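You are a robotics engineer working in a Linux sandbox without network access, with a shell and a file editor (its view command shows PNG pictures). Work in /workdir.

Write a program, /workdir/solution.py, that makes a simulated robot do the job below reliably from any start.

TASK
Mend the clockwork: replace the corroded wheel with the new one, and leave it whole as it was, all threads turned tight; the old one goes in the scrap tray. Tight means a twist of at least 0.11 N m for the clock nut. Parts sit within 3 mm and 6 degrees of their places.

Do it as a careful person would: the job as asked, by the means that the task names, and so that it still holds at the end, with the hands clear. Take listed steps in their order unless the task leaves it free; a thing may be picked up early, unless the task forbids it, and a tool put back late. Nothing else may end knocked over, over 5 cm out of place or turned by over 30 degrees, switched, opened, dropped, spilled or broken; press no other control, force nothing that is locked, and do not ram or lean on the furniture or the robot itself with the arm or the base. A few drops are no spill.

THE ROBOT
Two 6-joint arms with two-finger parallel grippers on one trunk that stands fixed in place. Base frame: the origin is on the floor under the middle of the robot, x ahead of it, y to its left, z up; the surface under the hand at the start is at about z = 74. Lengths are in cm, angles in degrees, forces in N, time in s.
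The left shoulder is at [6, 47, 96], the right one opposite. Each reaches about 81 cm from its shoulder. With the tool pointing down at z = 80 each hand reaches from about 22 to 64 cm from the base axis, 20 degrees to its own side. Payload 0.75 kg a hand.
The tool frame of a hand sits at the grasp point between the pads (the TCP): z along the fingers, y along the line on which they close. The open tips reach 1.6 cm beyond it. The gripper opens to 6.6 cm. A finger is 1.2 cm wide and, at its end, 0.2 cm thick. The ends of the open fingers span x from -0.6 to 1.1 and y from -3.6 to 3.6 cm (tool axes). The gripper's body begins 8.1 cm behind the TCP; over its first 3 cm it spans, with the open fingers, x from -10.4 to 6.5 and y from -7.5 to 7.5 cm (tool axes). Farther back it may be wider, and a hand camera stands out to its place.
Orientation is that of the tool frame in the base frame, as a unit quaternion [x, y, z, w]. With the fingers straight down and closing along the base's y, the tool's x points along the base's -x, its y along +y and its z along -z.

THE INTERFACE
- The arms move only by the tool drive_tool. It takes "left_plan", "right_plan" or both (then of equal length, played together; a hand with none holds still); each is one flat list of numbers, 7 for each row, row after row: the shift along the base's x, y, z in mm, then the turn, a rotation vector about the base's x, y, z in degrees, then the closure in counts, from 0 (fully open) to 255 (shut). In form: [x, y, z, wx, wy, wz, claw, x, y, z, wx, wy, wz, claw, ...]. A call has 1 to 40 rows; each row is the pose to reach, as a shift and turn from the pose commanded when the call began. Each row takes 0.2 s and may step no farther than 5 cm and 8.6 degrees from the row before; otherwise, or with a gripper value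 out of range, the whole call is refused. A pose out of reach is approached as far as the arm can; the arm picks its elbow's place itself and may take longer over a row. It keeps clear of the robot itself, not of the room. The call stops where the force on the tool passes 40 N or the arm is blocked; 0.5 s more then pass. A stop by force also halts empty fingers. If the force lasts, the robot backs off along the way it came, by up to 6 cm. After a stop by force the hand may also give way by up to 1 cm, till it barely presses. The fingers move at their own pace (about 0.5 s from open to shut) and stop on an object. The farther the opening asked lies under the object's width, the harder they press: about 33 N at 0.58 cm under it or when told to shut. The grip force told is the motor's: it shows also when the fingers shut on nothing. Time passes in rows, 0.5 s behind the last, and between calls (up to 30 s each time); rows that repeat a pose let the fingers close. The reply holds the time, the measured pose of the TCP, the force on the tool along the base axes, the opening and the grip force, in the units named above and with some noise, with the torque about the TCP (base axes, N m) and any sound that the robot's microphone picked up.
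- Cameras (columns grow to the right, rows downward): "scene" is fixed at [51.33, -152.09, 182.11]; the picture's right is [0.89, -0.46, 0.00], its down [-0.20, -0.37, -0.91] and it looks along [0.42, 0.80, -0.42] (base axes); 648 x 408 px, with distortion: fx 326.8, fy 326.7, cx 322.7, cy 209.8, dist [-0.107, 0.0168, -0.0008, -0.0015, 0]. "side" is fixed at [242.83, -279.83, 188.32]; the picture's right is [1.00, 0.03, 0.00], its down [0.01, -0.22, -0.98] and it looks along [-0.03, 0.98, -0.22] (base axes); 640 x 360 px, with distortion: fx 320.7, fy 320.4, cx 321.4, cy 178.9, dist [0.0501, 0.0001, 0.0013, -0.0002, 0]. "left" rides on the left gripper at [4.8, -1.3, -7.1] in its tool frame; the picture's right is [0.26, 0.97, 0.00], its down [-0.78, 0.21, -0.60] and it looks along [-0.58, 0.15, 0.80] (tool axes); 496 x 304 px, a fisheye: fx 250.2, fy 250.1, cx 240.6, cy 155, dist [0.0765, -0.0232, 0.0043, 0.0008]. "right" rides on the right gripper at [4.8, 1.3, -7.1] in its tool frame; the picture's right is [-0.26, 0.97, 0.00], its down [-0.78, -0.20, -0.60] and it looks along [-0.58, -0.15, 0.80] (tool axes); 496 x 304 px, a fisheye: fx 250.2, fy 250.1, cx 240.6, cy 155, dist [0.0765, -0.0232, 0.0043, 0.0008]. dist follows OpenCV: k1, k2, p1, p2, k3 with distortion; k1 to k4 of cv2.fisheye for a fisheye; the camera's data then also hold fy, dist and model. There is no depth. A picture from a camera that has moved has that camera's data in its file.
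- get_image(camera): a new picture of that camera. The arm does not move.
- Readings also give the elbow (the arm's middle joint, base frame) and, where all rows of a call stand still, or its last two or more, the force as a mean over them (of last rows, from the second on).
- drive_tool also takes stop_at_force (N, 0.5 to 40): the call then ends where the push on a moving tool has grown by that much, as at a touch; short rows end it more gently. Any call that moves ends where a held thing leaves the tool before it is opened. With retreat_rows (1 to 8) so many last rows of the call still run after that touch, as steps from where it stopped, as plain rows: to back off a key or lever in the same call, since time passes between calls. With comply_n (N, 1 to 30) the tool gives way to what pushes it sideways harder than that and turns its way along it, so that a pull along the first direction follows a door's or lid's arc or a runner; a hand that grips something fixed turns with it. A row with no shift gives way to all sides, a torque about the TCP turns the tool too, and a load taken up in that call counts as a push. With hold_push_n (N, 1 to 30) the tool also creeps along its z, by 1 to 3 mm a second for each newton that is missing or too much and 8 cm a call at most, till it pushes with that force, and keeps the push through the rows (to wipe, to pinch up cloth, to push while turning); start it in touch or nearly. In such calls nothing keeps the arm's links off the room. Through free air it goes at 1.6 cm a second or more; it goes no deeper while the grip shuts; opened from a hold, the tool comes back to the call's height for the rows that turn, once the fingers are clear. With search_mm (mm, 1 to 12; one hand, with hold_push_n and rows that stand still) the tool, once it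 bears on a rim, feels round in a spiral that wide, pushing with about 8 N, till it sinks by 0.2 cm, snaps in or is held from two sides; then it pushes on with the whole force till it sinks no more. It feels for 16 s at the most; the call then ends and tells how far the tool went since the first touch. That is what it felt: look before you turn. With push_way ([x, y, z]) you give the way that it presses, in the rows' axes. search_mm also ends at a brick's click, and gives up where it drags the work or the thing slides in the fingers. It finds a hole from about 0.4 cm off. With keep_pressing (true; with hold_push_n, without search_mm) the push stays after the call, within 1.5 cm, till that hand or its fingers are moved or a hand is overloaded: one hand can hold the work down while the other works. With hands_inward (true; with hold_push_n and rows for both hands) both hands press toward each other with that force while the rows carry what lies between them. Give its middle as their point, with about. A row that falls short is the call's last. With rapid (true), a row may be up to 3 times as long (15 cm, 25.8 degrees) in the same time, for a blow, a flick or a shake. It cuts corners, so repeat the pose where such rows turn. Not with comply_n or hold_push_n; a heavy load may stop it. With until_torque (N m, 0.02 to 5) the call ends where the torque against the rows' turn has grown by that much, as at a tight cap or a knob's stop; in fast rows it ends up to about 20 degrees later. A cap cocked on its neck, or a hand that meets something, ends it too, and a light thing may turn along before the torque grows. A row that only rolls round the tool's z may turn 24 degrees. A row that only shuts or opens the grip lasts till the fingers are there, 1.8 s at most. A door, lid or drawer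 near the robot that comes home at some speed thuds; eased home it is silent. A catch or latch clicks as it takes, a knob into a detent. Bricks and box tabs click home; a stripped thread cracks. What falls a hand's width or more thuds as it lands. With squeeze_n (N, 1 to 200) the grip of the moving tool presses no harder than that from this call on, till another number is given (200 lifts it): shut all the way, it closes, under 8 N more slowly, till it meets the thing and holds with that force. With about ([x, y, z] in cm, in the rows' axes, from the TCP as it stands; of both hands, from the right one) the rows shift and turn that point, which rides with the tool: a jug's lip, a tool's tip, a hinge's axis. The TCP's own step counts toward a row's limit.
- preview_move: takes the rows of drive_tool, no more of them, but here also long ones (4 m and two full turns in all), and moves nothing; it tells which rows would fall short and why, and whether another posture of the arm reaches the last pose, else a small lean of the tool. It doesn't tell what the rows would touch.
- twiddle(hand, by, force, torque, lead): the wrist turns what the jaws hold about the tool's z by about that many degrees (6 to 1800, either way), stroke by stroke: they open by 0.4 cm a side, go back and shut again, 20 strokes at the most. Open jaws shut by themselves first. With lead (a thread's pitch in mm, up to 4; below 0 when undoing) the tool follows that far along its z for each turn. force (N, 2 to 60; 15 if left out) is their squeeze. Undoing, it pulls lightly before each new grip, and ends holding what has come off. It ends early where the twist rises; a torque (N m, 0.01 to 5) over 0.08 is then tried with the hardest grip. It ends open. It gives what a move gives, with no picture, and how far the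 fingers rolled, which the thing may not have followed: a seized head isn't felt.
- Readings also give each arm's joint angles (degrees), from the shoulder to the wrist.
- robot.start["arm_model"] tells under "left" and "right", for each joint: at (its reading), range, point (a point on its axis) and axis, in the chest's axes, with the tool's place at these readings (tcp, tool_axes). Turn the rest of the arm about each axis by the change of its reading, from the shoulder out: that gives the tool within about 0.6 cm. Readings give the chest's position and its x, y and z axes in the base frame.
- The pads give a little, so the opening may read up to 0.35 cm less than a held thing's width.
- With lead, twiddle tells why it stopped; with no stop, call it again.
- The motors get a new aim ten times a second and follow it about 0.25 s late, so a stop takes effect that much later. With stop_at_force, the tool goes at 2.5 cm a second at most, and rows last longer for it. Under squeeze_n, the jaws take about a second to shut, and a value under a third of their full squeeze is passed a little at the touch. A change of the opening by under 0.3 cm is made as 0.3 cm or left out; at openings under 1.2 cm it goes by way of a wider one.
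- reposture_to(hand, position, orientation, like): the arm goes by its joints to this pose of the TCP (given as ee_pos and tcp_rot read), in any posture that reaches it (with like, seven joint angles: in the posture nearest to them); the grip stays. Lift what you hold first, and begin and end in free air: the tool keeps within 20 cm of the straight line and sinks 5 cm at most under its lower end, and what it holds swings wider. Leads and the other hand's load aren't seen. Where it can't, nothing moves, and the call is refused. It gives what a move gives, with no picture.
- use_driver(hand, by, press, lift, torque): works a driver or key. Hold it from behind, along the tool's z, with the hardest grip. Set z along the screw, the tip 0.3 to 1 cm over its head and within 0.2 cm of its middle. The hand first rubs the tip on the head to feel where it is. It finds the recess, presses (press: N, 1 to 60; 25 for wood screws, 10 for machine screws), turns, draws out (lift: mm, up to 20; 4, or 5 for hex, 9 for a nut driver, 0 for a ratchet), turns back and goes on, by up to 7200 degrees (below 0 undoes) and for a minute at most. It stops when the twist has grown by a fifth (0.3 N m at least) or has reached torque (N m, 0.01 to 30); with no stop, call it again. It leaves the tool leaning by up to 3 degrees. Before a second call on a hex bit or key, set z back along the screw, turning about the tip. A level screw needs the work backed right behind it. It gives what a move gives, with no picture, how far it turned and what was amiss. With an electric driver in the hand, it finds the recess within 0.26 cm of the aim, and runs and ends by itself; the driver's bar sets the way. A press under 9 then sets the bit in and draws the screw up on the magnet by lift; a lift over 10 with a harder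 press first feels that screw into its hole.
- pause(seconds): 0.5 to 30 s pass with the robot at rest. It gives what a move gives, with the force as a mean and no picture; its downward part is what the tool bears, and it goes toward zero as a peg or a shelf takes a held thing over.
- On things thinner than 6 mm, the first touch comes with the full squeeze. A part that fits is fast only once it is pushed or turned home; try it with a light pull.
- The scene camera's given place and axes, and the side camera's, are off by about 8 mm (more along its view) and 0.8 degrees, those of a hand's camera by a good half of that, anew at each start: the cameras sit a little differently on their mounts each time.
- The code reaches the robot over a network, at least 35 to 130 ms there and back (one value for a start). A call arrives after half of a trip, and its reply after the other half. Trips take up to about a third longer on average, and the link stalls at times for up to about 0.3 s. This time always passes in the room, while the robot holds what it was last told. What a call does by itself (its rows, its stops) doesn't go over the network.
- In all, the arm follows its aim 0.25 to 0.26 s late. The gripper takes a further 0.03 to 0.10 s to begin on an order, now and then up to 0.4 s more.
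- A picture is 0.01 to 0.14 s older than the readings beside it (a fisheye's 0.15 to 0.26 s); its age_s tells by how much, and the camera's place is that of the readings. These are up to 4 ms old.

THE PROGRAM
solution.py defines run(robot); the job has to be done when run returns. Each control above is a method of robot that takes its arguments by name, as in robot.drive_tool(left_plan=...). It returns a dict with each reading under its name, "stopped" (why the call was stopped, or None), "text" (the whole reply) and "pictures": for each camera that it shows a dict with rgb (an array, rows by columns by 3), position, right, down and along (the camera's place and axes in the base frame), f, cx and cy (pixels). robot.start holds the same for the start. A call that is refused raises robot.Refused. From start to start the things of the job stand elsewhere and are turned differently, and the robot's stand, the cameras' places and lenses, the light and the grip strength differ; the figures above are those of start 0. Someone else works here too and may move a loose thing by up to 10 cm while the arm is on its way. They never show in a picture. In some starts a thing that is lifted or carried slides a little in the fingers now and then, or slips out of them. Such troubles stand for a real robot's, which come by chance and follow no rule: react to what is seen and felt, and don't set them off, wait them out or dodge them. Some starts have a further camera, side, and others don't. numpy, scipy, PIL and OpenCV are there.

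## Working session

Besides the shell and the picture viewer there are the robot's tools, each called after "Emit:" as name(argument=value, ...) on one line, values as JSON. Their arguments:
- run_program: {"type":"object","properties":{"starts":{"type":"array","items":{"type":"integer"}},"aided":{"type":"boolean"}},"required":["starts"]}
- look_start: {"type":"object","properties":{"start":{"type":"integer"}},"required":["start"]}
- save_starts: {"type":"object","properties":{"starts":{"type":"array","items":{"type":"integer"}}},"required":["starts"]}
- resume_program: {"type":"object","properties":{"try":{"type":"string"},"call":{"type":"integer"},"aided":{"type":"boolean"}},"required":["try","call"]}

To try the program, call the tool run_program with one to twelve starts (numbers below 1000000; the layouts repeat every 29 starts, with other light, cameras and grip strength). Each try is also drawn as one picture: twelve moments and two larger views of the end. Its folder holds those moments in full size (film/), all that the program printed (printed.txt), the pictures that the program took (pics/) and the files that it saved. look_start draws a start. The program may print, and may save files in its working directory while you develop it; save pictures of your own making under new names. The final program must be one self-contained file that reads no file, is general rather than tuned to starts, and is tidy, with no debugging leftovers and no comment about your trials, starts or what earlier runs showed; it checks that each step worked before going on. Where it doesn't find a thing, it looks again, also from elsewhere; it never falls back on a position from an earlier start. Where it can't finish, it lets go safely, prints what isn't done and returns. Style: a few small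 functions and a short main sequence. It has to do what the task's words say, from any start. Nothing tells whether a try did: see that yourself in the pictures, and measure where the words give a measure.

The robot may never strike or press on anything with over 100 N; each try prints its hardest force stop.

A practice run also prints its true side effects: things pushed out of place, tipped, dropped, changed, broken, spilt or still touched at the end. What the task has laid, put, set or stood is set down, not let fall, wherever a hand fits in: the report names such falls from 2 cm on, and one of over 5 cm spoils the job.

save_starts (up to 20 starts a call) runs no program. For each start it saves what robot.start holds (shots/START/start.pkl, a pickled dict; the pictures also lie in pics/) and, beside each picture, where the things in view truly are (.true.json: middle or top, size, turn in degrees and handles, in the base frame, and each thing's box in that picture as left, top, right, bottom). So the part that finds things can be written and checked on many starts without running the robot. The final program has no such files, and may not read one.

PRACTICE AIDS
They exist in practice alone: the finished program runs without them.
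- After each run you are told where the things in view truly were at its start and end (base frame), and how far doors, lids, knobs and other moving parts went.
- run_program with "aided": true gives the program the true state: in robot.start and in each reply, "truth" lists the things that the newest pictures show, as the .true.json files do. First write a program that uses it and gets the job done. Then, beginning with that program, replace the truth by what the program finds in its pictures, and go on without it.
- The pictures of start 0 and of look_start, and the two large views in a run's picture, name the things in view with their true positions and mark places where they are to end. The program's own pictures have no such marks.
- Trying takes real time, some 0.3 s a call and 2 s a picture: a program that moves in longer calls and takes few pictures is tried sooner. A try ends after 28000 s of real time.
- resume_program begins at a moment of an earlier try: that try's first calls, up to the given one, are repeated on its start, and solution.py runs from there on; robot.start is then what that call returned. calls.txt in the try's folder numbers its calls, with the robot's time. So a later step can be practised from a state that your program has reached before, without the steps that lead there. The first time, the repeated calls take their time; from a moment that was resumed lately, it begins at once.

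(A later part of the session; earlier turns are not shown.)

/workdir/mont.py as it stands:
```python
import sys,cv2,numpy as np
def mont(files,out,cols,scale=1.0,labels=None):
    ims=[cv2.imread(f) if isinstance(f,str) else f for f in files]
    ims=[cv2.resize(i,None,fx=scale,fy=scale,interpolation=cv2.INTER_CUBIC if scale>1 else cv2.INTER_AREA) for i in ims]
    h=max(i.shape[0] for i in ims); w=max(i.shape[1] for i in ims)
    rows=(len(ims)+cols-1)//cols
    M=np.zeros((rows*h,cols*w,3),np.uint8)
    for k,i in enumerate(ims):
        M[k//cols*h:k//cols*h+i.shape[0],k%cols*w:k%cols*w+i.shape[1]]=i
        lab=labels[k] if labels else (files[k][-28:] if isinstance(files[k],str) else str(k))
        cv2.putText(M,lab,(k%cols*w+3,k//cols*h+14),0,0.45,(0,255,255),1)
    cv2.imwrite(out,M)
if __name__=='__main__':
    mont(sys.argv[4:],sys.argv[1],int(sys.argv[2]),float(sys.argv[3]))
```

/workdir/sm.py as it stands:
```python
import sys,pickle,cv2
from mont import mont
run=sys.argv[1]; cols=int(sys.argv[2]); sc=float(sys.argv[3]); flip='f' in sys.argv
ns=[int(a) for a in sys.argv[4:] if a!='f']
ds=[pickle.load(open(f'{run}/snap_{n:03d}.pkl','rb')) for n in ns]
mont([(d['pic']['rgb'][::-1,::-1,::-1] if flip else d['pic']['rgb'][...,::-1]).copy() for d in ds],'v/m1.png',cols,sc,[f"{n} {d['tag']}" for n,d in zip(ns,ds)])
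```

Emit:
run_program(starts=[3], aided=true)

```text
start 3: the program ran to its end; ended at 212 s after 151 calls; force stops 0; side effects: none; picture: runs/016_start3/film.png
truly, at the start (base frame, cm): clock movement middle [43.0, -9.1, 80.8], turned -108.0 degrees; hour wheel middle [43.0, -9.1, 83.3], turned -108.0 degrees; new wheel middle [37.1, 14.3, 74.9], turned -37.0 degrees; dial ring middle [43.6, -9.3, 83.2], turned -108.0 degrees; minute hand middle [46.1, -10.1, 85.8], turned -108.0 degrees; hour hand middle [45.2, -9.8, 84.7], turned -108.0 degrees; clock nut middle [43.0, -9.1, 87.1], turned -108.0 degrees; corroded wheel middle [41.1, -5.4, 81.7], turned -108.0 degrees; scrap tray top [52.0, -36.0, 74.4], turned -90.0 degrees; scrap tray middle [52.0, -36.0, 75.2], turned -90.0 degrees
truly, at the end (base frame, cm): clock movement middle [43.0, -9.1, 80.8], turned -108.0 degrees; hour wheel middle [43.0, -9.1, 83.3], turned -109.0 degrees; new wheel middle [37.1, 14.3, 74.9], turned -37.0 degrees; dial ring middle [43.6, -9.3, 83.2], turned -108.0 degrees; minute hand middle [41.8, -54.0, 74.5], turned -81.0 degrees; hour hand middle [32.9, -50.5, 74.5], turned -91.0 degrees; clock nut middle [45.6, -50.7, 74.7], turned -30.0 degrees; corroded wheel middle [41.1, -5.4, 81.7], turned -108.0 degrees; scrap tray top [52.0, -36.0, 74.4], turned -90.0 degrees; leaflet middle [71.3, -25.0, 87.3], turned -92.0 degrees; scrap tray middle [52.0, -36.0, 75.2], turned -90.0 degrees
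truly, parts that move: wool winder cone turns from 0 (shut) to 360 (open) degrees: 0 at the start, 0 to 0 on the way, 0 at the end
04] F [0.6, -1.0, -2.9] T [-0.04, -0.04, -0.05] w 3.55 0.0 q6 -12.7 None t 168.3
     minute hand ([41.8, -54.0, 74.5], -81.0, 0, [74.0, 75.0])
SAVED minu at 171.0
  servo 7.1/-27/2.0 1.9/-0/0.4
clock fit 152 0.2 [ 0.03  0.04  0.07  0.03 -0.09 -0.06]
  servo 2.6/-51/0.4 2.4/-2/0.6 0.9/1/0.3 0.7/0/0.3
grip pos [42.97 -8.43 86.09] F [-4.5, -5.4, -0.1] T [0.02, -0.06, -0.07] w 2.0 23.1 q6 63.4 None t 181.3
     hour hand ([45.2, -9.8, 84.7], -108.0, 0, [84.2, 85.2])
lift 0.01 pos [42.96 -8.43 86.1 ] F [-2.5, -2.5, -5.4] T [0.15, -0.18, -0.06] w 2.0 22.9 q6 63.4 None t 182.4
   >> drive_tool heard: pop
lift 0.42 pos [42.95 -8.46 86.52] F [-0.9, -0.3, -1.9] T [0.05, -0.1, -0.05] w 2.0 23.3 q6 63.4 None t 183.4
lift 0.34 pos [42.93 -8.47 86.85] F [-0.8, -1.2, -2.6] T [0.04, -0.05, -0.09] w 2.0 23.2 q6 63.4 None t 184.4
lift 0.29 pos [42.89 -8.54 87.14] F [-0.7, -0.1, -2.0] T [0.06, -0.05, -0.02] w 2.0 23.2 q6 63.2 None t 185.3
lift 3.83 pos [43.06 -8.39 90.97] F [1.1, 0.0, -2.3] T [0.04, -0.08, -0.02] w 2.0 22.6 q6 63.0 None t 187.1
     hour hand ([45.2, -9.8, 89.6], -108.0, 1, [89.0, 90.1])
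     clock movement ([43.0, -9.1, 80.8], -108.0, 0, [74.0, 87.6])
     hour wheel ([43.0, -9.1, 83.3], -109.0, 0, [81.5, 85.1])
lift 2.15 pos [43.13 -8.26 93.12] F [-0.6, 1.2, -2.5] T [0.04, -0.07, -0.06] w 2.0 23.6 q6 62.8 None t 188.6
  servo 11.6/-177/3.0 3.3/2/0.7 0.6/-0/1.2
     hour hand ([32.7, -50.6, 75.7], -91.0, 4, [75.0, 76.5])
  servo 0.6/-10/1.2 0.8/0/1.4
down -0.21 pos [ 31.12 -49.99  76.2 ] F [-2.8, 1.0, 1.8] T [0.04, -0.05, -0.02] w 2.0 23.4 q6 -7.9 None t 196.8
down -0.14 pos [ 31.15 -50.    76.06] F [-1.8, -0.4, 6.1] T [-0.03, 0.07, -0.02] w 2.0 22.9 q6 -7.9 None t 197.6
down -0.04 pos [ 31.16 -50.    76.02] F [-5.2, 0.8, 15.5] T [0.06, 0.14, 0.02] w 2.0 23.2 q6 -7.9 None t 198.4
down -0.28 pos [ 31.23 -50.02  75.74] F [-4.8, 0.3, 16.7] T [0.05, 0.16, 0.02] w 2.0 22.6 q6 -7.9 None t 199.2
down -0.20 pos [ 31.27 -50.01  75.54] F [-4.0, 1.4, 18.4] T [-0.06, 0.12, 0.01] w 2.0 23.1 q6 -7.8 None t 200.0
     hour hand ([32.9, -50.5, 74.5], -91.0, 0, [74.0, 75.0])
open pos [ 31.26 -49.46  75.54] F [-7.0, 5.4, 20.0] T [-0.3, 0.0, -0.03] w 3.48 0.1 q6 -7.8 None t 201.4
lift 4.22 pos [ 31.   -49.62  79.77] F [-0.4, 1.0, -3.1] T [-0.04, -0.06, 0.0] w 3.59 0.1 q6 -8.1 None t 203.6
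     hour hand ([32.9, -50.5, 74.5], -91.0, 0, [74.0, 75.0])
SAVED hour at 206.3
  servo 7.1/-23/2.0 0.9/1/0.1
clock fit 156 0.21 [-0.01 -0.02 -0.03 -0.03  0.08  0.01]
SAVED hands at 212.0
```

```bash
cd /workdir; cat runs/016*/printed.txt | tail -n +9; tail -3 runs/016*/calls.txt
```

```text
  servo 35.8/-37/1.9 1.1/2/0.5
clock fit 209 0.17 [ 0.03  0.08 -0.03 -0.04  0.02  0.16]
  servo 1.1/-26/0.5 3.3/1/0.6 0.5/-1/0.9
turned pos [42.87 -8.3  88.44] F [-2.4, -2.7, 2.2] T [-0.04, -0.01, -0.08] w 2.0 22.8 q6 -163.3 None t 39.2
  servo 2.0/0/0.7 0.4/0/1.1
turned pos [42.84 -8.33 88.44] F [1.6, 1.7, 2.8] T [-0.01, -0.14, -0.07] w 2.0 23.1 q6 -164.9 None t 51.0
  servo 0.6/-1/1.1
turned pos [42.85 -8.31 88.59] F [1.1, -0.3, 0.3] T [-0.13, -0.03, -0.1] w 2.0 22.6 q6 -164.7 None t 61.9
  servo 0.4/0/1.1
turned pos [42.85 -8.31 88.57] F [2.5, 1.9, -0.9] T [-0.11, -0.05, -0.07] w 2.0 22.5 q6 -164.9 None t 72.8
  servo 0.6/1/1.3
turned pos [42.81 -8.33 88.63] F [1.9, 1.7, 0.3] T [-0.12, -0.06, -0.09] w 2.0 22.8 q6 -164.7 None t 83.7
  servo 0.6/2/1.2 1.4/2/1.4 2.1/-4/1.0 1.3/-1/1.1
turned pos [42.92 -8.27 88.78] F [0.9, 1.6, 0.4] T [-0.05, 0.03, -0.13] w 2.0 23.0 q6 -165.6 None t 97.1
  servo 1.5/-2/1.0 1.3/-1/1.2
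turned pos [42.99 -8.26 88.86] F [3.7, 3.7, 2.6] T [-0.05, 0.0, -0.09] w 2.0 22.2 q6 -164.3 None t 108.8
  servo 1.2/-1/1.1 0.5/-1/1.1
SAVED loose at 115.6
lift 2.44 pos [42.8  -8.48 91.23] F [1.4, 0.5, -3.0] T [0.05, 0.02, -0.05] w 2.07 23.1 q6 -0.9 None t 117.3
     clock nut ([42.9, -9.4, 90.0], 15.0, 1, [89.2, 90.8])
     minute hand ([46.2, -10.0, 85.8], -105.0, 1, [85.2, 86.4])
     clock movement ([43.0, -9.1, 80.8], -108.0, 0, [74.0, 87.6])
lift 2.07 pos [42.93 -8.36 93.29] F [0.2, 0.6, -3.4] T [0.05, -0.02, -0.05] w 2.07 23.1 q6 -1.0 None t 118.8
  servo 6.8/-173/1.2 1.7/3/0.5 1.2/1/1.2
     clock nut ([45.6, -50.6, 76.0], -31.0, 0, [75.2, 76.8])
  servo 1.2/-9/1.2 1.0/-2/1.1 0.3/1/0.8
down -0.04 pos [ 45.99 -50.01  76.36] F [1.4, 0.6, 1.2] T [-0.02, 0.03, -0.06] w 2.07 23.5 q6 -5.6 None t 127.6
down -0.18 pos [ 46.02 -50.03  76.18] F [-1.0, 0.2, 2.5] T [-0.01, 0.07, -0.07] w 2.07 22.8 q6 -5.6 None t 128.4
down -0.01 pos [ 46.04 -50.03  76.17] F [-2.3, -0.8, 6.1] T [0.03, 0.13, -0.03] w 2.07 22.8 q6 -5.6 None t 129.2
down -0.03 pos [ 46.07 -50.03  76.14] F [-2.5, 0.2, 9.8] T [-0.04, 0.14, -0.13] w 2.07 22.7 q6 -5.6 None t 130.0
     clock nut ([45.6, -50.7, 74.8], -30.0, 0, [74.0, 75.5])
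open pos [ 46.05 -50.04  75.74] F [-0.8, 0.0, 1.6] T [-0.02, 0.08, -0.05] w 3.59 0.1 q6 -5.6 None t 131.4
lift 3.82 pos [ 45.34 -49.97  79.56] F [-1.2, -0.3, -1.7] T [-0.04, -0.04, 0.0] w 3.59 0.0 q6 -6.0 None t 133.6
     clock nut ([45.6, -50.7, 74.7], -30.0, 0, [74.0, 75.5])
SAVED nut at 136.3
  servo 5.7/-30/1.5 3.0/2/0.6
clock fit 151 0.19 [ 0.03 -0.13 -0.07  0.2   0.07 -0.04]
  servo 1.4/-37/0.6 1.7/-6/0.3 0.7/-1/0.4
grip pos [42.83 -8.43 87.14] F [-1.0, 0.1, 1.9] T [0.02, -0.04, -0.06] w 1.66 22.9 q6 62.5 None t 145.8
     minute hand ([46.2, -10.0, 85.8], -105.0, 1, [85.2, 86.4])
lift 0.18 pos [42.81 -8.43 87.31] F [-1.6, -1.7, -1.7] T [0.09, -0.09, -0.03] w 1.66 22.8 q6 62.5 None t 146.8
lift 0.21 pos [42.8  -8.42 87.52] F [-0.2, 0.6, -2.7] T [0.12, -0.1, -0.04] w 1.66 23.1 q6 62.5 None t 147.8
lift 0.39 pos [42.77 -8.44 87.91] F [-0.8, 2.5, -0.9] T [0.09, -0.09, -0.07] w 1.66 22.7 q6 62.5 None t 148.8
lift 0.26 pos [42.75 -8.44 88.17] F [0.1, 2.5, -3.3] T [0.12, -0.1, -0.05] w 1.66 22.9 q6 62.4 None t 149.8
lift 3.42 pos [42.65 -8.53 91.6 ] F [0.8, 1.2, -2.1] T [0.09, -0.01, -0.04] w 1.66 22.9 q6 62.3 None t 151.6
     minute hand ([46.0, -10.2, 90.2], -105.0, 2, [89.5, 90.9])
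     clock movement ([43.0, -9.1, 80.8], -108.0, 0, [74.0, 87.6])
     hour wheel ([43.0, -9.1, 83.3], -108.0, 0, [81.5, 85.1])
lift 2.00 pos [42.64 -8.51 93.6 ] F [0.6, 1.5, -1.9] T [0.02, -0.01, -0.08] w 1.66 22.7 q6 62.2 None t 153.1
  servo 9.8/-180/3.3 1.2/2/0.9
     minute hand ([41.7, -54.3, 75.5], -83.0, 3, [74.8, 76.3])
  servo 1.2/-8/0.9 0.9/0/1.0
down -0.20 pos [ 38.99 -53.91  76.24] F [1.1, -1.2, 2.3] T [-0.01, 0.0, 0.01] w 1.66 23.1 q6 -12.7 None t 160.8
down -0.27 pos [ 38.96 -53.92  75.97] F [-0.5, 0.1, 3.9] T [0.03, 0.08, 0.01] w 1.66 22.9 q6 -12.7 None t 161.5
down -0.02 pos [ 38.97 -53.93  75.95] F [-2.4, 0.2, 10.1] T [-0.05, 0.1, 0.03] w 1.66 23.2 q6 -12.5 None t 162.3
down -0.15 pos [ 39.   -53.94  75.8 ] F [-3.0, 1.4, 15.5] T [0.05, 0.14, -0.04] w 1.66 22.9 q6 -12.4 None t 163.1
down -0.11 pos [ 39.09 -53.96  75.69] F [-2.2, 0.4, 16.3] T [0.03, 0.11, 0.0] w 1.66 22.9 q6 -12.3 None t 163.9
down -0.15 pos [ 39.11 -53.95  75.54] F [-4.4, 0.0, 20.4] T [0.14, 0.22, 0.03] w 1.66 23.0 q6 -12.3 None t 164.7
     minute hand ([41.8, -54.0, 74.5], -81.0, 0, [74.0, 75.0])
open pos [ 39.1  -54.71  75.55] F [-5.6, -3.6, 20.9] T [0.34, 0.01, 0.01] w 3.48 0.0 q6 -12.3 None t 166.1
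lift 3.49 pos [ 38.35 -53.62  79.04] F [0.6, -1.0, -2.9] T [-0.04, -0.04, -0.05] w 3.55 0.0 q6 -12.7 None t 168.3
     minute hand ([41.8, -54.0, 74.5], -81.0, 0, [74.0, 75.0])
SAVED minu at 171.0
  servo 7.1/-27/2.0 1.9/-0/0.4
clock fit 152 0.2 [ 0.03  0.04  0.07  0.03 -0.09 -0.06]
  servo 2.6/-51/0.4 2.4/-2/0.6 0.9/1/0.3 0.7/0/0.3
grip pos [42.97 -8.43 86.09] F [-4.5, -5.4, -0.1] T [0.02, -0.06, -0.07] w 2.0 23.1 q6 63.4 None t 181.3
     hour hand ([45.2, -9.8, 84.7], -108.0, 0, [84.2, 85.2])
lift 0.01 pos [42.96 -8.43 86.1 ] F [-2.5, -2.5, -5.4] T [0.15, -0.18, -0.06] w 2.0 22.9 q6 63.4 None t 182.4
   >> drive_tool heard: pop
lift 0.42 pos [42.95 -8.46 86.52] F [-0.9, -0.3, -1.9] T [0.05, -0.1, -0.05] w 2.0 23.3 q6 63.4 None t 183.4
lift 0.34 pos [42.93 -8.47 86.85] F [-0.8, -1.2, -2.6] T [0.04, -0.05, -0.09] w 2.0 23.2 q6 63.4 None t 184.4
lift 0.29 pos [42.89 -8.54 87.14] F [-0.7, -0.1, -2.0] T [0.06, -0.05, -0.02] w 2.0 23.2 q6 63.2 None t 185.3
lift 3.83 pos [43.06 -8.39 90.97] F [1.1, 0.0, -2.3] T [0.04, -0.08, -0.02] w 2.0 22.6 q6 63.0 None t 187.1
     hour hand ([45.2, -9.8, 89.6], -108.0, 1, [89.0, 90.1])
     clock movement ([43.0, -9.1, 80.8], -108.0, 0, [74.0, 87.6])
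     hour wheel ([43.0, -9.1, 83.3], -109.0, 0, [81.5, 85.1])
lift 2.15 pos [43.13 -8.26 93.12] F [-0.6, 1.2, -2.5] T [0.04, -0.07, -0.06] w 2.0 23.6 q6 62.8 None t 188.6
  servo 11.6/-177/3.0 3.3/2/0.7 0.6/-0/1.2
     hour hand ([32.7, -50.6, 75.7], -91.0, 4, [75.0, 76.5])
  servo 0.6/-10/1.2 0.8/0/1.4
down -0.21 pos [ 31.12 -49.99  76.2 ] F [-2.8, 1.0, 1.8] T [0.04, -0.05, -0.02] w 2.0 23.4 q6 -7.9 None t 196.8
down -0.14 pos [ 31.15 -50.    76.06] F [-1.8, -0.4, 6.1] T [-0.03, 0.07, -0.02] w 2.0 22.9 q6 -7.9 None t 197.6
down -0.04 pos [ 31.16 -50.    76.02] F [-5.2, 0.8, 15.5] T [0.06, 0.14, 0.02] w 2.0 23.2 q6 -7.9 None t 198.4
down -0.28 pos [ 31.23 -50.02  75.74] F [-4.8, 0.3, 16.7] T [0.05, 0.16, 0.02] w 2.0 22.6 q6 -7.9 None t 199.2
down -0.20 pos [ 31.27 -50.01  75.54] F [-4.0, 1.4, 18.4] T [-0.06, 0.12, 0.01] w 2.0 23.1 q6 -7.8 None t 200.0
     hour hand ([32.9, -50.5, 74.5], -91.0, 0, [74.0, 75.0])
open pos [ 31.26 -49.46  75.54] F [-7.0, 5.4, 20.0] T [-0.3, 0.0, -0.03] w 3.48 0.1 q6 -7.8 None t 201.4
lift 4.22 pos [ 31.   -49.62  79.77] F [-0.4, 1.0, -3.1] T [-0.04, -0.06, 0.0] w 3.59 0.1 q6 -8.1 None t 203.6
     hour hand ([32.9, -50.5, 74.5], -91.0, 0, [74.0, 75.0])
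SAVED hour at 206.3
  servo 7.1/-23/2.0 0.9/1/0.1
clock fit 156 0.21 [-0.01 -0.02 -0.03 -0.03  0.08  0.01]
SAVED hands at 212.0
149 211.1 s drive_tool
150 211.2 s get_image
151 212.0 s drive_tool
```

```bash
cd /workdir && ls runs/016_start3/snap* | tail -1; python3 sm.py runs/016_start3 3 1.33 10 11 12 14 15 16 18 19 21 22 23 25 26 28 29
```

```text
runs/016_start3/snap_029.pkl
```

View /workdir/v/m1.png

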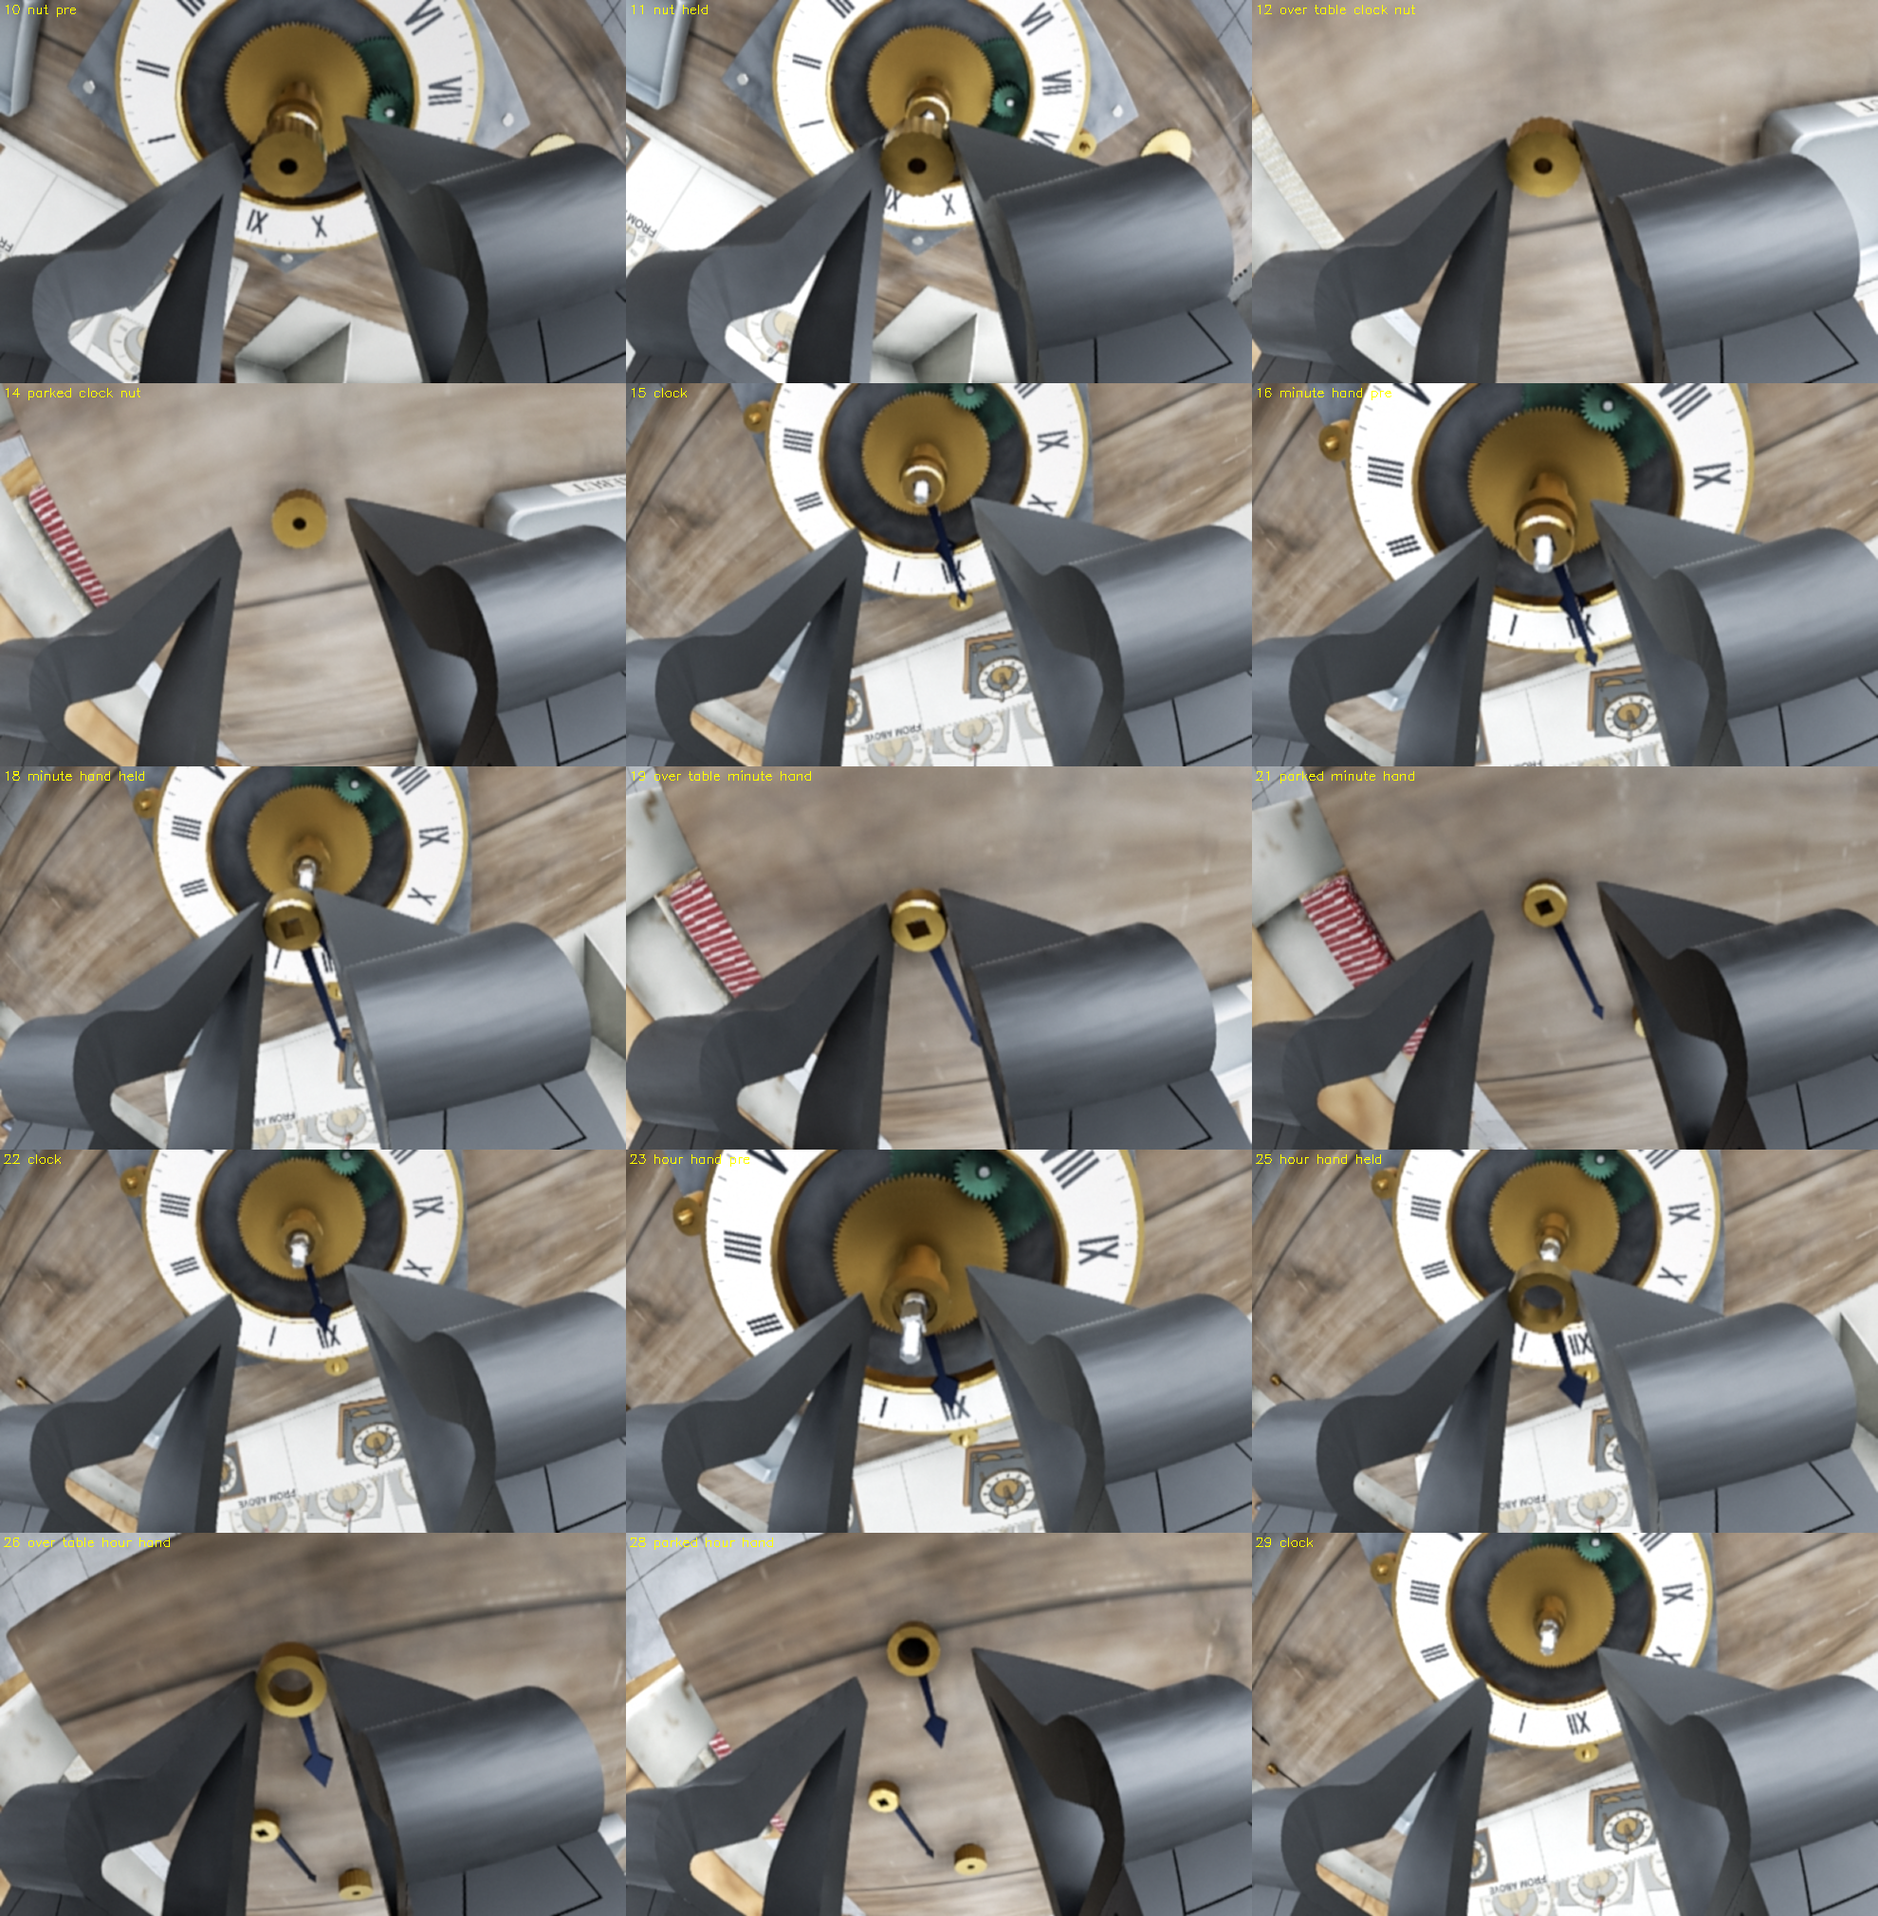

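```bash
cd /workdir; ls; cat arm.py
```

```text
__pycache__
an1.py
an2.py
arm.py
ba1.pkl
ba1.py
ba2.py
ba3.pkl
ba3.py
ba4.pkl
ba4.py
ba5.py
lib0.py
mont.py
pics
runs
shots
sm.py
solution.py
start0
state.pkl
state_hands.pkl
state_hour.pkl
state_loose.pkl
state_loose2.pkl
state_minu.pkl
state_nut.pkl
summ.py
tab.py
v
vis.py
import numpy as np, pickle
from vis import *
import ba3, ba4
from ba2 import mount
np.set_printoptions(suppress=True,linewidth=170,precision=2)
FP=dict(g=.004,sw=1,ga=.604,xa=-.324,za=1.598,ka=.365,xb=.604,zb=1.6,xd=.659,yd=.183,kdx=.195,kdy=.445)
BAND=np.array([.31,.8,.41,.2,.2,.35]); GRID=np.mgrid[-1:1:15j,-1:1:15j,-1:1:15j].reshape(3,-1).T
REAL=[0,1,3,4,5,6]
def shift(x=0,y=0,z=0): return T_of(np.eye(3),[x,y,z])
def turn(ax,a): return T_of(Rot.from_euler(ax,a,degrees=True),[0,0,0])
DOWN=turn('y',180)
N=[0]
class Arm:
    def __init__(s,robot,side):
        s.r=robot; s.side=side; s.m=robot.start['arm_model'][side] if 'arm_model' in robot.start else None
        s.rep=robot.start; s.off=np.zeros(6); s.K=mount(side); s.slack=np.zeros(6); s.claw=0; s.verbose=False; s.aim=Rot.from_quat([0,1,0,0]); s.heard=''
    def get(s,k): return s.rep[f'{s.side}_{k}']
    def q(s): return np.array(s.get('joint angles'),float)[REAL]
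    def fk(s,q): return fk(s.m,np.insert(q,2,0))
    def read(s): return readT(s.rep,s.side)
    def pose(s): q=s.q(); return s.fk(q+s.off)@inv(s.fk(q))@s.read()
    def jac(s,q,P=np.eye(4)):
        T=s.fk(q)@P; return np.array([twist(T,s.fk(q+d)@P) for d in np.eye(6)*.01]).T/.01
    def ik(s,T,q,n=12):
        for _ in range(n):
            J=s.jac(q); e=twist(s.fk(q),T); W=np.array([1,1,1,.2,.2,.2])
            dq=np.linalg.lstsq(np.vstack([J*W[:,None],.003*np.eye(6)]),np.r_[e*W,np.zeros(6)],rcond=None)[0]
            q=q+dq/max(1,abs(dq).max()/15)
            if abs(dq).max()<.005: break
        return q
    def call(s,fn,**kw):
        s.rep=getattr(s.r,fn)(**kw)
        x=[l for l in s.rep['text'].split('\n') if not l.startswith(('left_','right_','chest','head','clock','truth')) and 'joints allow' not in l]
        if x: print('   >>',fn,' | '.join(x)[:600])
        return s.rep
    def rows(s,tw,**kw):
        s.call('drive_tool',**{s.side+'_plan':[float(v) for t in tw for v in (*(10*t[:3]),*t[3:],s.claw)]},**kw)
        s.aim=Rot.from_rotvec(tw[-1][3:],degrees=True)*s.aim
        if s.rep['stopped'] or (s.aim*Rot.from_quat(s.get('tcp_rot')).inv()).magnitude()>.08: s.aim=Rot.from_quat(s.get('tcp_rot')); print('   rebase')
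        s.heard+=str(s.rep.get('heard',''))
        return s.rep
    def rel(s,tw,step=3.,hold=1,**kw):
        tw=np.array(tw,float); n=max(1,int(np.ceil(max(np.linalg.norm(tw[:3])/step,np.linalg.norm(tw[3:])/7))))
        q0=s.q(); s.rows([tw*min(1,k/n) for k in range(1,n+1+hold)],**kw)
        d=s.q()-q0; s.slack=np.where(abs(d)>.25,np.sign(d)*BAND,s.slack)
        return s.rep
    def jog(s,dq,step=3.,hold=1,**kw):
        q0=s.ik(s.read(),s.q(),3); lead=np.where(abs(dq)>1e-3,np.sign(dq)*BAND,s.slack)
        A=s.fk(q0+s.slack); tw=twist(s.fk(q0),s.fk(q0+dq)); n=max(1,int(np.ceil(max(np.linalg.norm(tw[:3])/step,np.linalg.norm(tw[3:])/6))))
        s.rows([twist(A,s.fk(q0+lead+dq*min(1,k/n))) for k in range(1,n+1+hold)],**kw)
        got=s.ik(s.read(),s.q(),3)-q0
        if s.verbose: print('   dq',dq,'got',got,'rev',(lead-s.slack))
        s.slack=np.clip(lead+dq-got,-BAND,BAND); s.slack=np.where(abs(got)>.08,np.sign(got)*BAND,s.slack)
        return s.rep
    def goto(s,T,**kw):
        return s.rel(twist(s.pose(),T),**kw)
    def nudge(s,e,P=np.eye(4),zw=.4,**kw):
        q0=s.q(); J=s.jac(q0+s.slack); G=np.linalg.inv(J)[:,:3]; J=s.jac(q0+s.off,P); W=np.array([1,1,zw,.02,.02,.01]); best=e[:3]
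        for spread in (1.,.25,.06):
            D=best+spread*GRID; X=s.slack+D@G.T; X=X-np.clip(X,-BAND,BAND)
            best=D[((((X@J.T-e)*W)**2).sum(1)+.002*((D-e[:3])**2).sum(1)).argmin()]
        s.rows([np.r_[best,0,0,0]],**kw); got=s.q()-q0
        X=s.slack+G@best
        if s.verbose: print('    e',e[:3],'d',best,'pred',X-np.clip(X,-BAND,BAND),'got',got)
        s.slack=np.where(abs(got)>.05,np.sign(got)*BAND,np.clip(X,-BAND,BAND))
    def servo(s,T,P=np.eye(4),tol=.05,n=12,ztol=.15,atol=1.8):
        log=[]
        for i in range(n+1):
            e=twist(s.pose()@P,T@P); log.append(f'{10*np.hypot(*e[:2]):.1f}/{10*e[2]:.0f}/{abs(e[3:]).max():.1f}')
            if i==n or np.hypot(*e[:2])<tol and abs(e[2])<ztol and abs(e[3:]).max()<atol: break
            q=s.q()+s.off
            if np.linalg.norm(e[:3])>1.5 or abs(e[3:]).max()>atol:
                dq=s.ik(s.fk(q)@inv(s.pose())@T,q)-q
                s.jog(np.where(abs(dq)>[.05,.15,.15,.3,.1,.4],dq,0))
            else: s.nudge(e,P)
        print('  servo',' '.join(log))
        return e
    def grip(s,width,hold=2,**kw):
        s.claw=int(np.clip(round(np.interp(width,[0,1,1.9,3.5,5,6.6],[255,220,180,120,60,0])),0,255))
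        return s.rows([np.zeros(6)]*hold,**kw)
    def snap(s,tag=''):
        rep=s.r.get_image(camera=s.side); pic=rep['pictures'][s.side]
        pickle.dump(dict(pic=pic,cam=s.side,tag=tag,read={k:v for k,v in s.rep.items() if k not in('pictures','text')},truth=rep.get('truth'),K=s.K,pose=s.pose()),open(f'snap_{N[0]:03d}.pkl','wb')); N[0]+=1
        s.truth={t['name']:t for t in rep.get('truth',[]) if 'centre' in t}
        return pic
    def calibrate_mount(s):
        ims=[]
        for w in (6.6,3.5,1.5):
            s.grip(w,4); ims.append((s.snap('fingers'),s.get('gripper_width')))
        s.K=fit_mount(s.side,ims)
    def see_clock(s,C,M,span=0,Rs=((8,6,4),(4,3,2,2))):
        pic=s.snap('clock'); cam=s.pose()@s.K; T=inv(cam)@C; mask=ba4.fmask(pic,s.side,s.K,s.get('gripper_width'))
        if span: T=coarse(pic,T,M[:200:3],span,.3)
        for R in Rs: T,ok,res=fit(pic,T,M[ba4.vis(T,M)],R,mask=mask,prior=(3,3,3,.1,.1,.1))
        print('clock fit',ok.sum(),np.median(abs(res)).round(2),twist(C,cam@T))
        return cam@T,T
def fit_mount(h,ims):
    T=ba3.fcoarse(ims[0][0],inv(mount(h)),ba3.fmodel(FP,ims[0][1],h)); E=inv(mount(h))@inv(T); x=np.r_[E[:3,3],0,0,0]
    Ms=[ba3.fmodel(FP,w,h) for _,w in ims]
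    for R in (12,10,7,5,3,2,2):
        obs=[edges(pic,inv(mount(h)@dT(x)),M,R)[:3] for (pic,w),M in zip(ims,Ms)]
        f=lambda x:np.concatenate([((project(pic,ap(inv(mount(h)@dT(x)),M[ok,:3]))-q[ok])*n[ok]).sum(1) for (pic,w),M,(q,n,ok) in zip(ims,Ms,obs)]+[.2*x/[.3,.3,.3,.006,.006,.006]])
        r=least_squares(f,x,loss='cauchy',f_scale=max(.3,R/8)); x=r.x
    print('mount',x*[1,1,1,57,57,57],np.median(abs(r.fun)).round(2),(abs(r.fun)<.5).mean().round(2))
    return mount(h)@dT(x)
def calibrate(a,C,M):
    c=C[:3,3]; sh=np.array([6,47*(1 if a.side=='left' else -1),0]); az=np.degrees(np.arctan2(*(c-sh)[1::-1])); obs=[]
    B=shift(*c)@turn('z',az)
    for du,dv,z,yaw,lean in [(-10,0,26,0,5),(-18,0,18,0,5),(-12,10,22,-35,0),(-3,0,20,-70,0),(-3,0,20,70,0),(-3,0,20,0,0)]:
        a.goto(B@shift(du,dv,z)@turn('z',yaw)@turn('y',-lean)@DOWN,hold=2)
        Cs,T=a.see_clock(C,M,span=3 if not obs else 0); obs.append((a.q(),a.read(),T))
        def f(x):
            Cx=shift(*x[6:8],74)@turn('z',x[8])
            return np.r_[np.concatenate([twist(a.fk(q+x[:6])@inv(a.fk(q))@R,Cx@inv(a.K@T))/[.05,.05,.05,.15,.15,.15] for q,R,T in obs]),x[:6]/2]
        r=least_squares(f,np.r_[a.off,C[:2,3],np.degrees(np.arctan2(C[1,0],C[0,0]))],loss='soft_l1'); x=r.x
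        a.off=x[:6]; C=shift(*x[6:8],74)@turn('z',x[8])
    print('offsets',x,np.sqrt((r.fun**2).mean()))
    return C,az
def show(a,t=''):
    print(t,'pos',a.pose()[:3,3],'F',a.get('ft_force'),'T',a.get('wrist_torque'),'w',a.get('gripper_width'),a.get('grip_force'),'q6',a.q()[5],a.rep['stopped'],'t',a.rep['clock'])
def tr(a,*names):
    for n in names:
        t=a.truth.get(n)
        print('    ',n,t and (t['centre'],t['yaw'],t['tilt'],t['foot_top_z']))
def resume(robot,f='/workdir/state.pkl'):
    h,C,az,off,K,m,slack,aim=load(f); a=Arm(robot,h); a.off,a.K,a.m,a.slack,a.aim=off,K,m,slack,aim
    a.claw=255 if a.get('grip_force')>3 else int(np.interp(-a.get('gripper_width'),[-6.6,-5,-3.5,-1.9,-1,0],[0,60,120,180,220,255]))
    return a,C,az
def roll(a,deg,rise=0,rate=20,**kw):
    z=a.aim.as_matrix()[:,2]; n=int(np.ceil(abs(deg)/rate))
    return a.rows([np.r_[0,0,rise*min(1,k/n),-z*deg*min(1,k/n)] for k in range(1,n+2)],**kw)

def save(a,C,az,name):
    a.rows([np.zeros(6)]); pickle.dump((a.side,C,az,a.off,a.K,a.m,a.slack,a.aim),open(f'/workdir/state_{name}.pkl','wb')); print('SAVED',name,'at',a.rep['clock'])
def yaw_of(T): return np.degrees(np.arctan2(T[1,0],T[0,0]))
def upright(p,yaw): return shift(*p)@turn('z',yaw)@DOWN
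def tool_yaw(a): return yaw_of(a.pose()@DOWN)
def lift(a,h,step=.8,**kw):
    z0=a.pose()[2,3]; a.rel([0,0,h,0,0,0],step=step,**kw); show(a,f'lift {a.pose()[2,3]-z0:.2f}')
def put(a,p,yaw,tip,name,opening=3.6):
    """tip: height of the fingertips above the part's foot"""
    a.goto(upright([*p,a.pose()[2,3]],yaw)); a.servo(upright([*p,74+tip+1.6+1.5],yaw),tol=.3,ztol=.3); a.snap('over table '+name); tr(a,name)
    T=upright([*p,74+tip+1.6+.5],yaw); a.servo(T,tol=.3,ztol=.15)
    for k in range(8):
        z=a.pose()[2,3]; a.rows([np.array([0,0,-.25,0,0,0])]); show(a,f'down {a.pose()[2,3]-z:.2f}')
        if a.pose()[2,3]<74+tip+1.6-.4 or k>2 and a.pose()[2,3]-z>-.05: break
    a.snap('down '+name); tr(a,name)
    a.grip(opening,3); show(a,'open'); lift(a,5); a.snap('parked '+name); tr(a,name)
    a.goto(upright([*p,94],yaw))
def bare_model(dial=True):
    M=ba4.model(ba4.P0); M=M[M[:,2]<13]
    return M if dial else M[M[:,2]<8]
```

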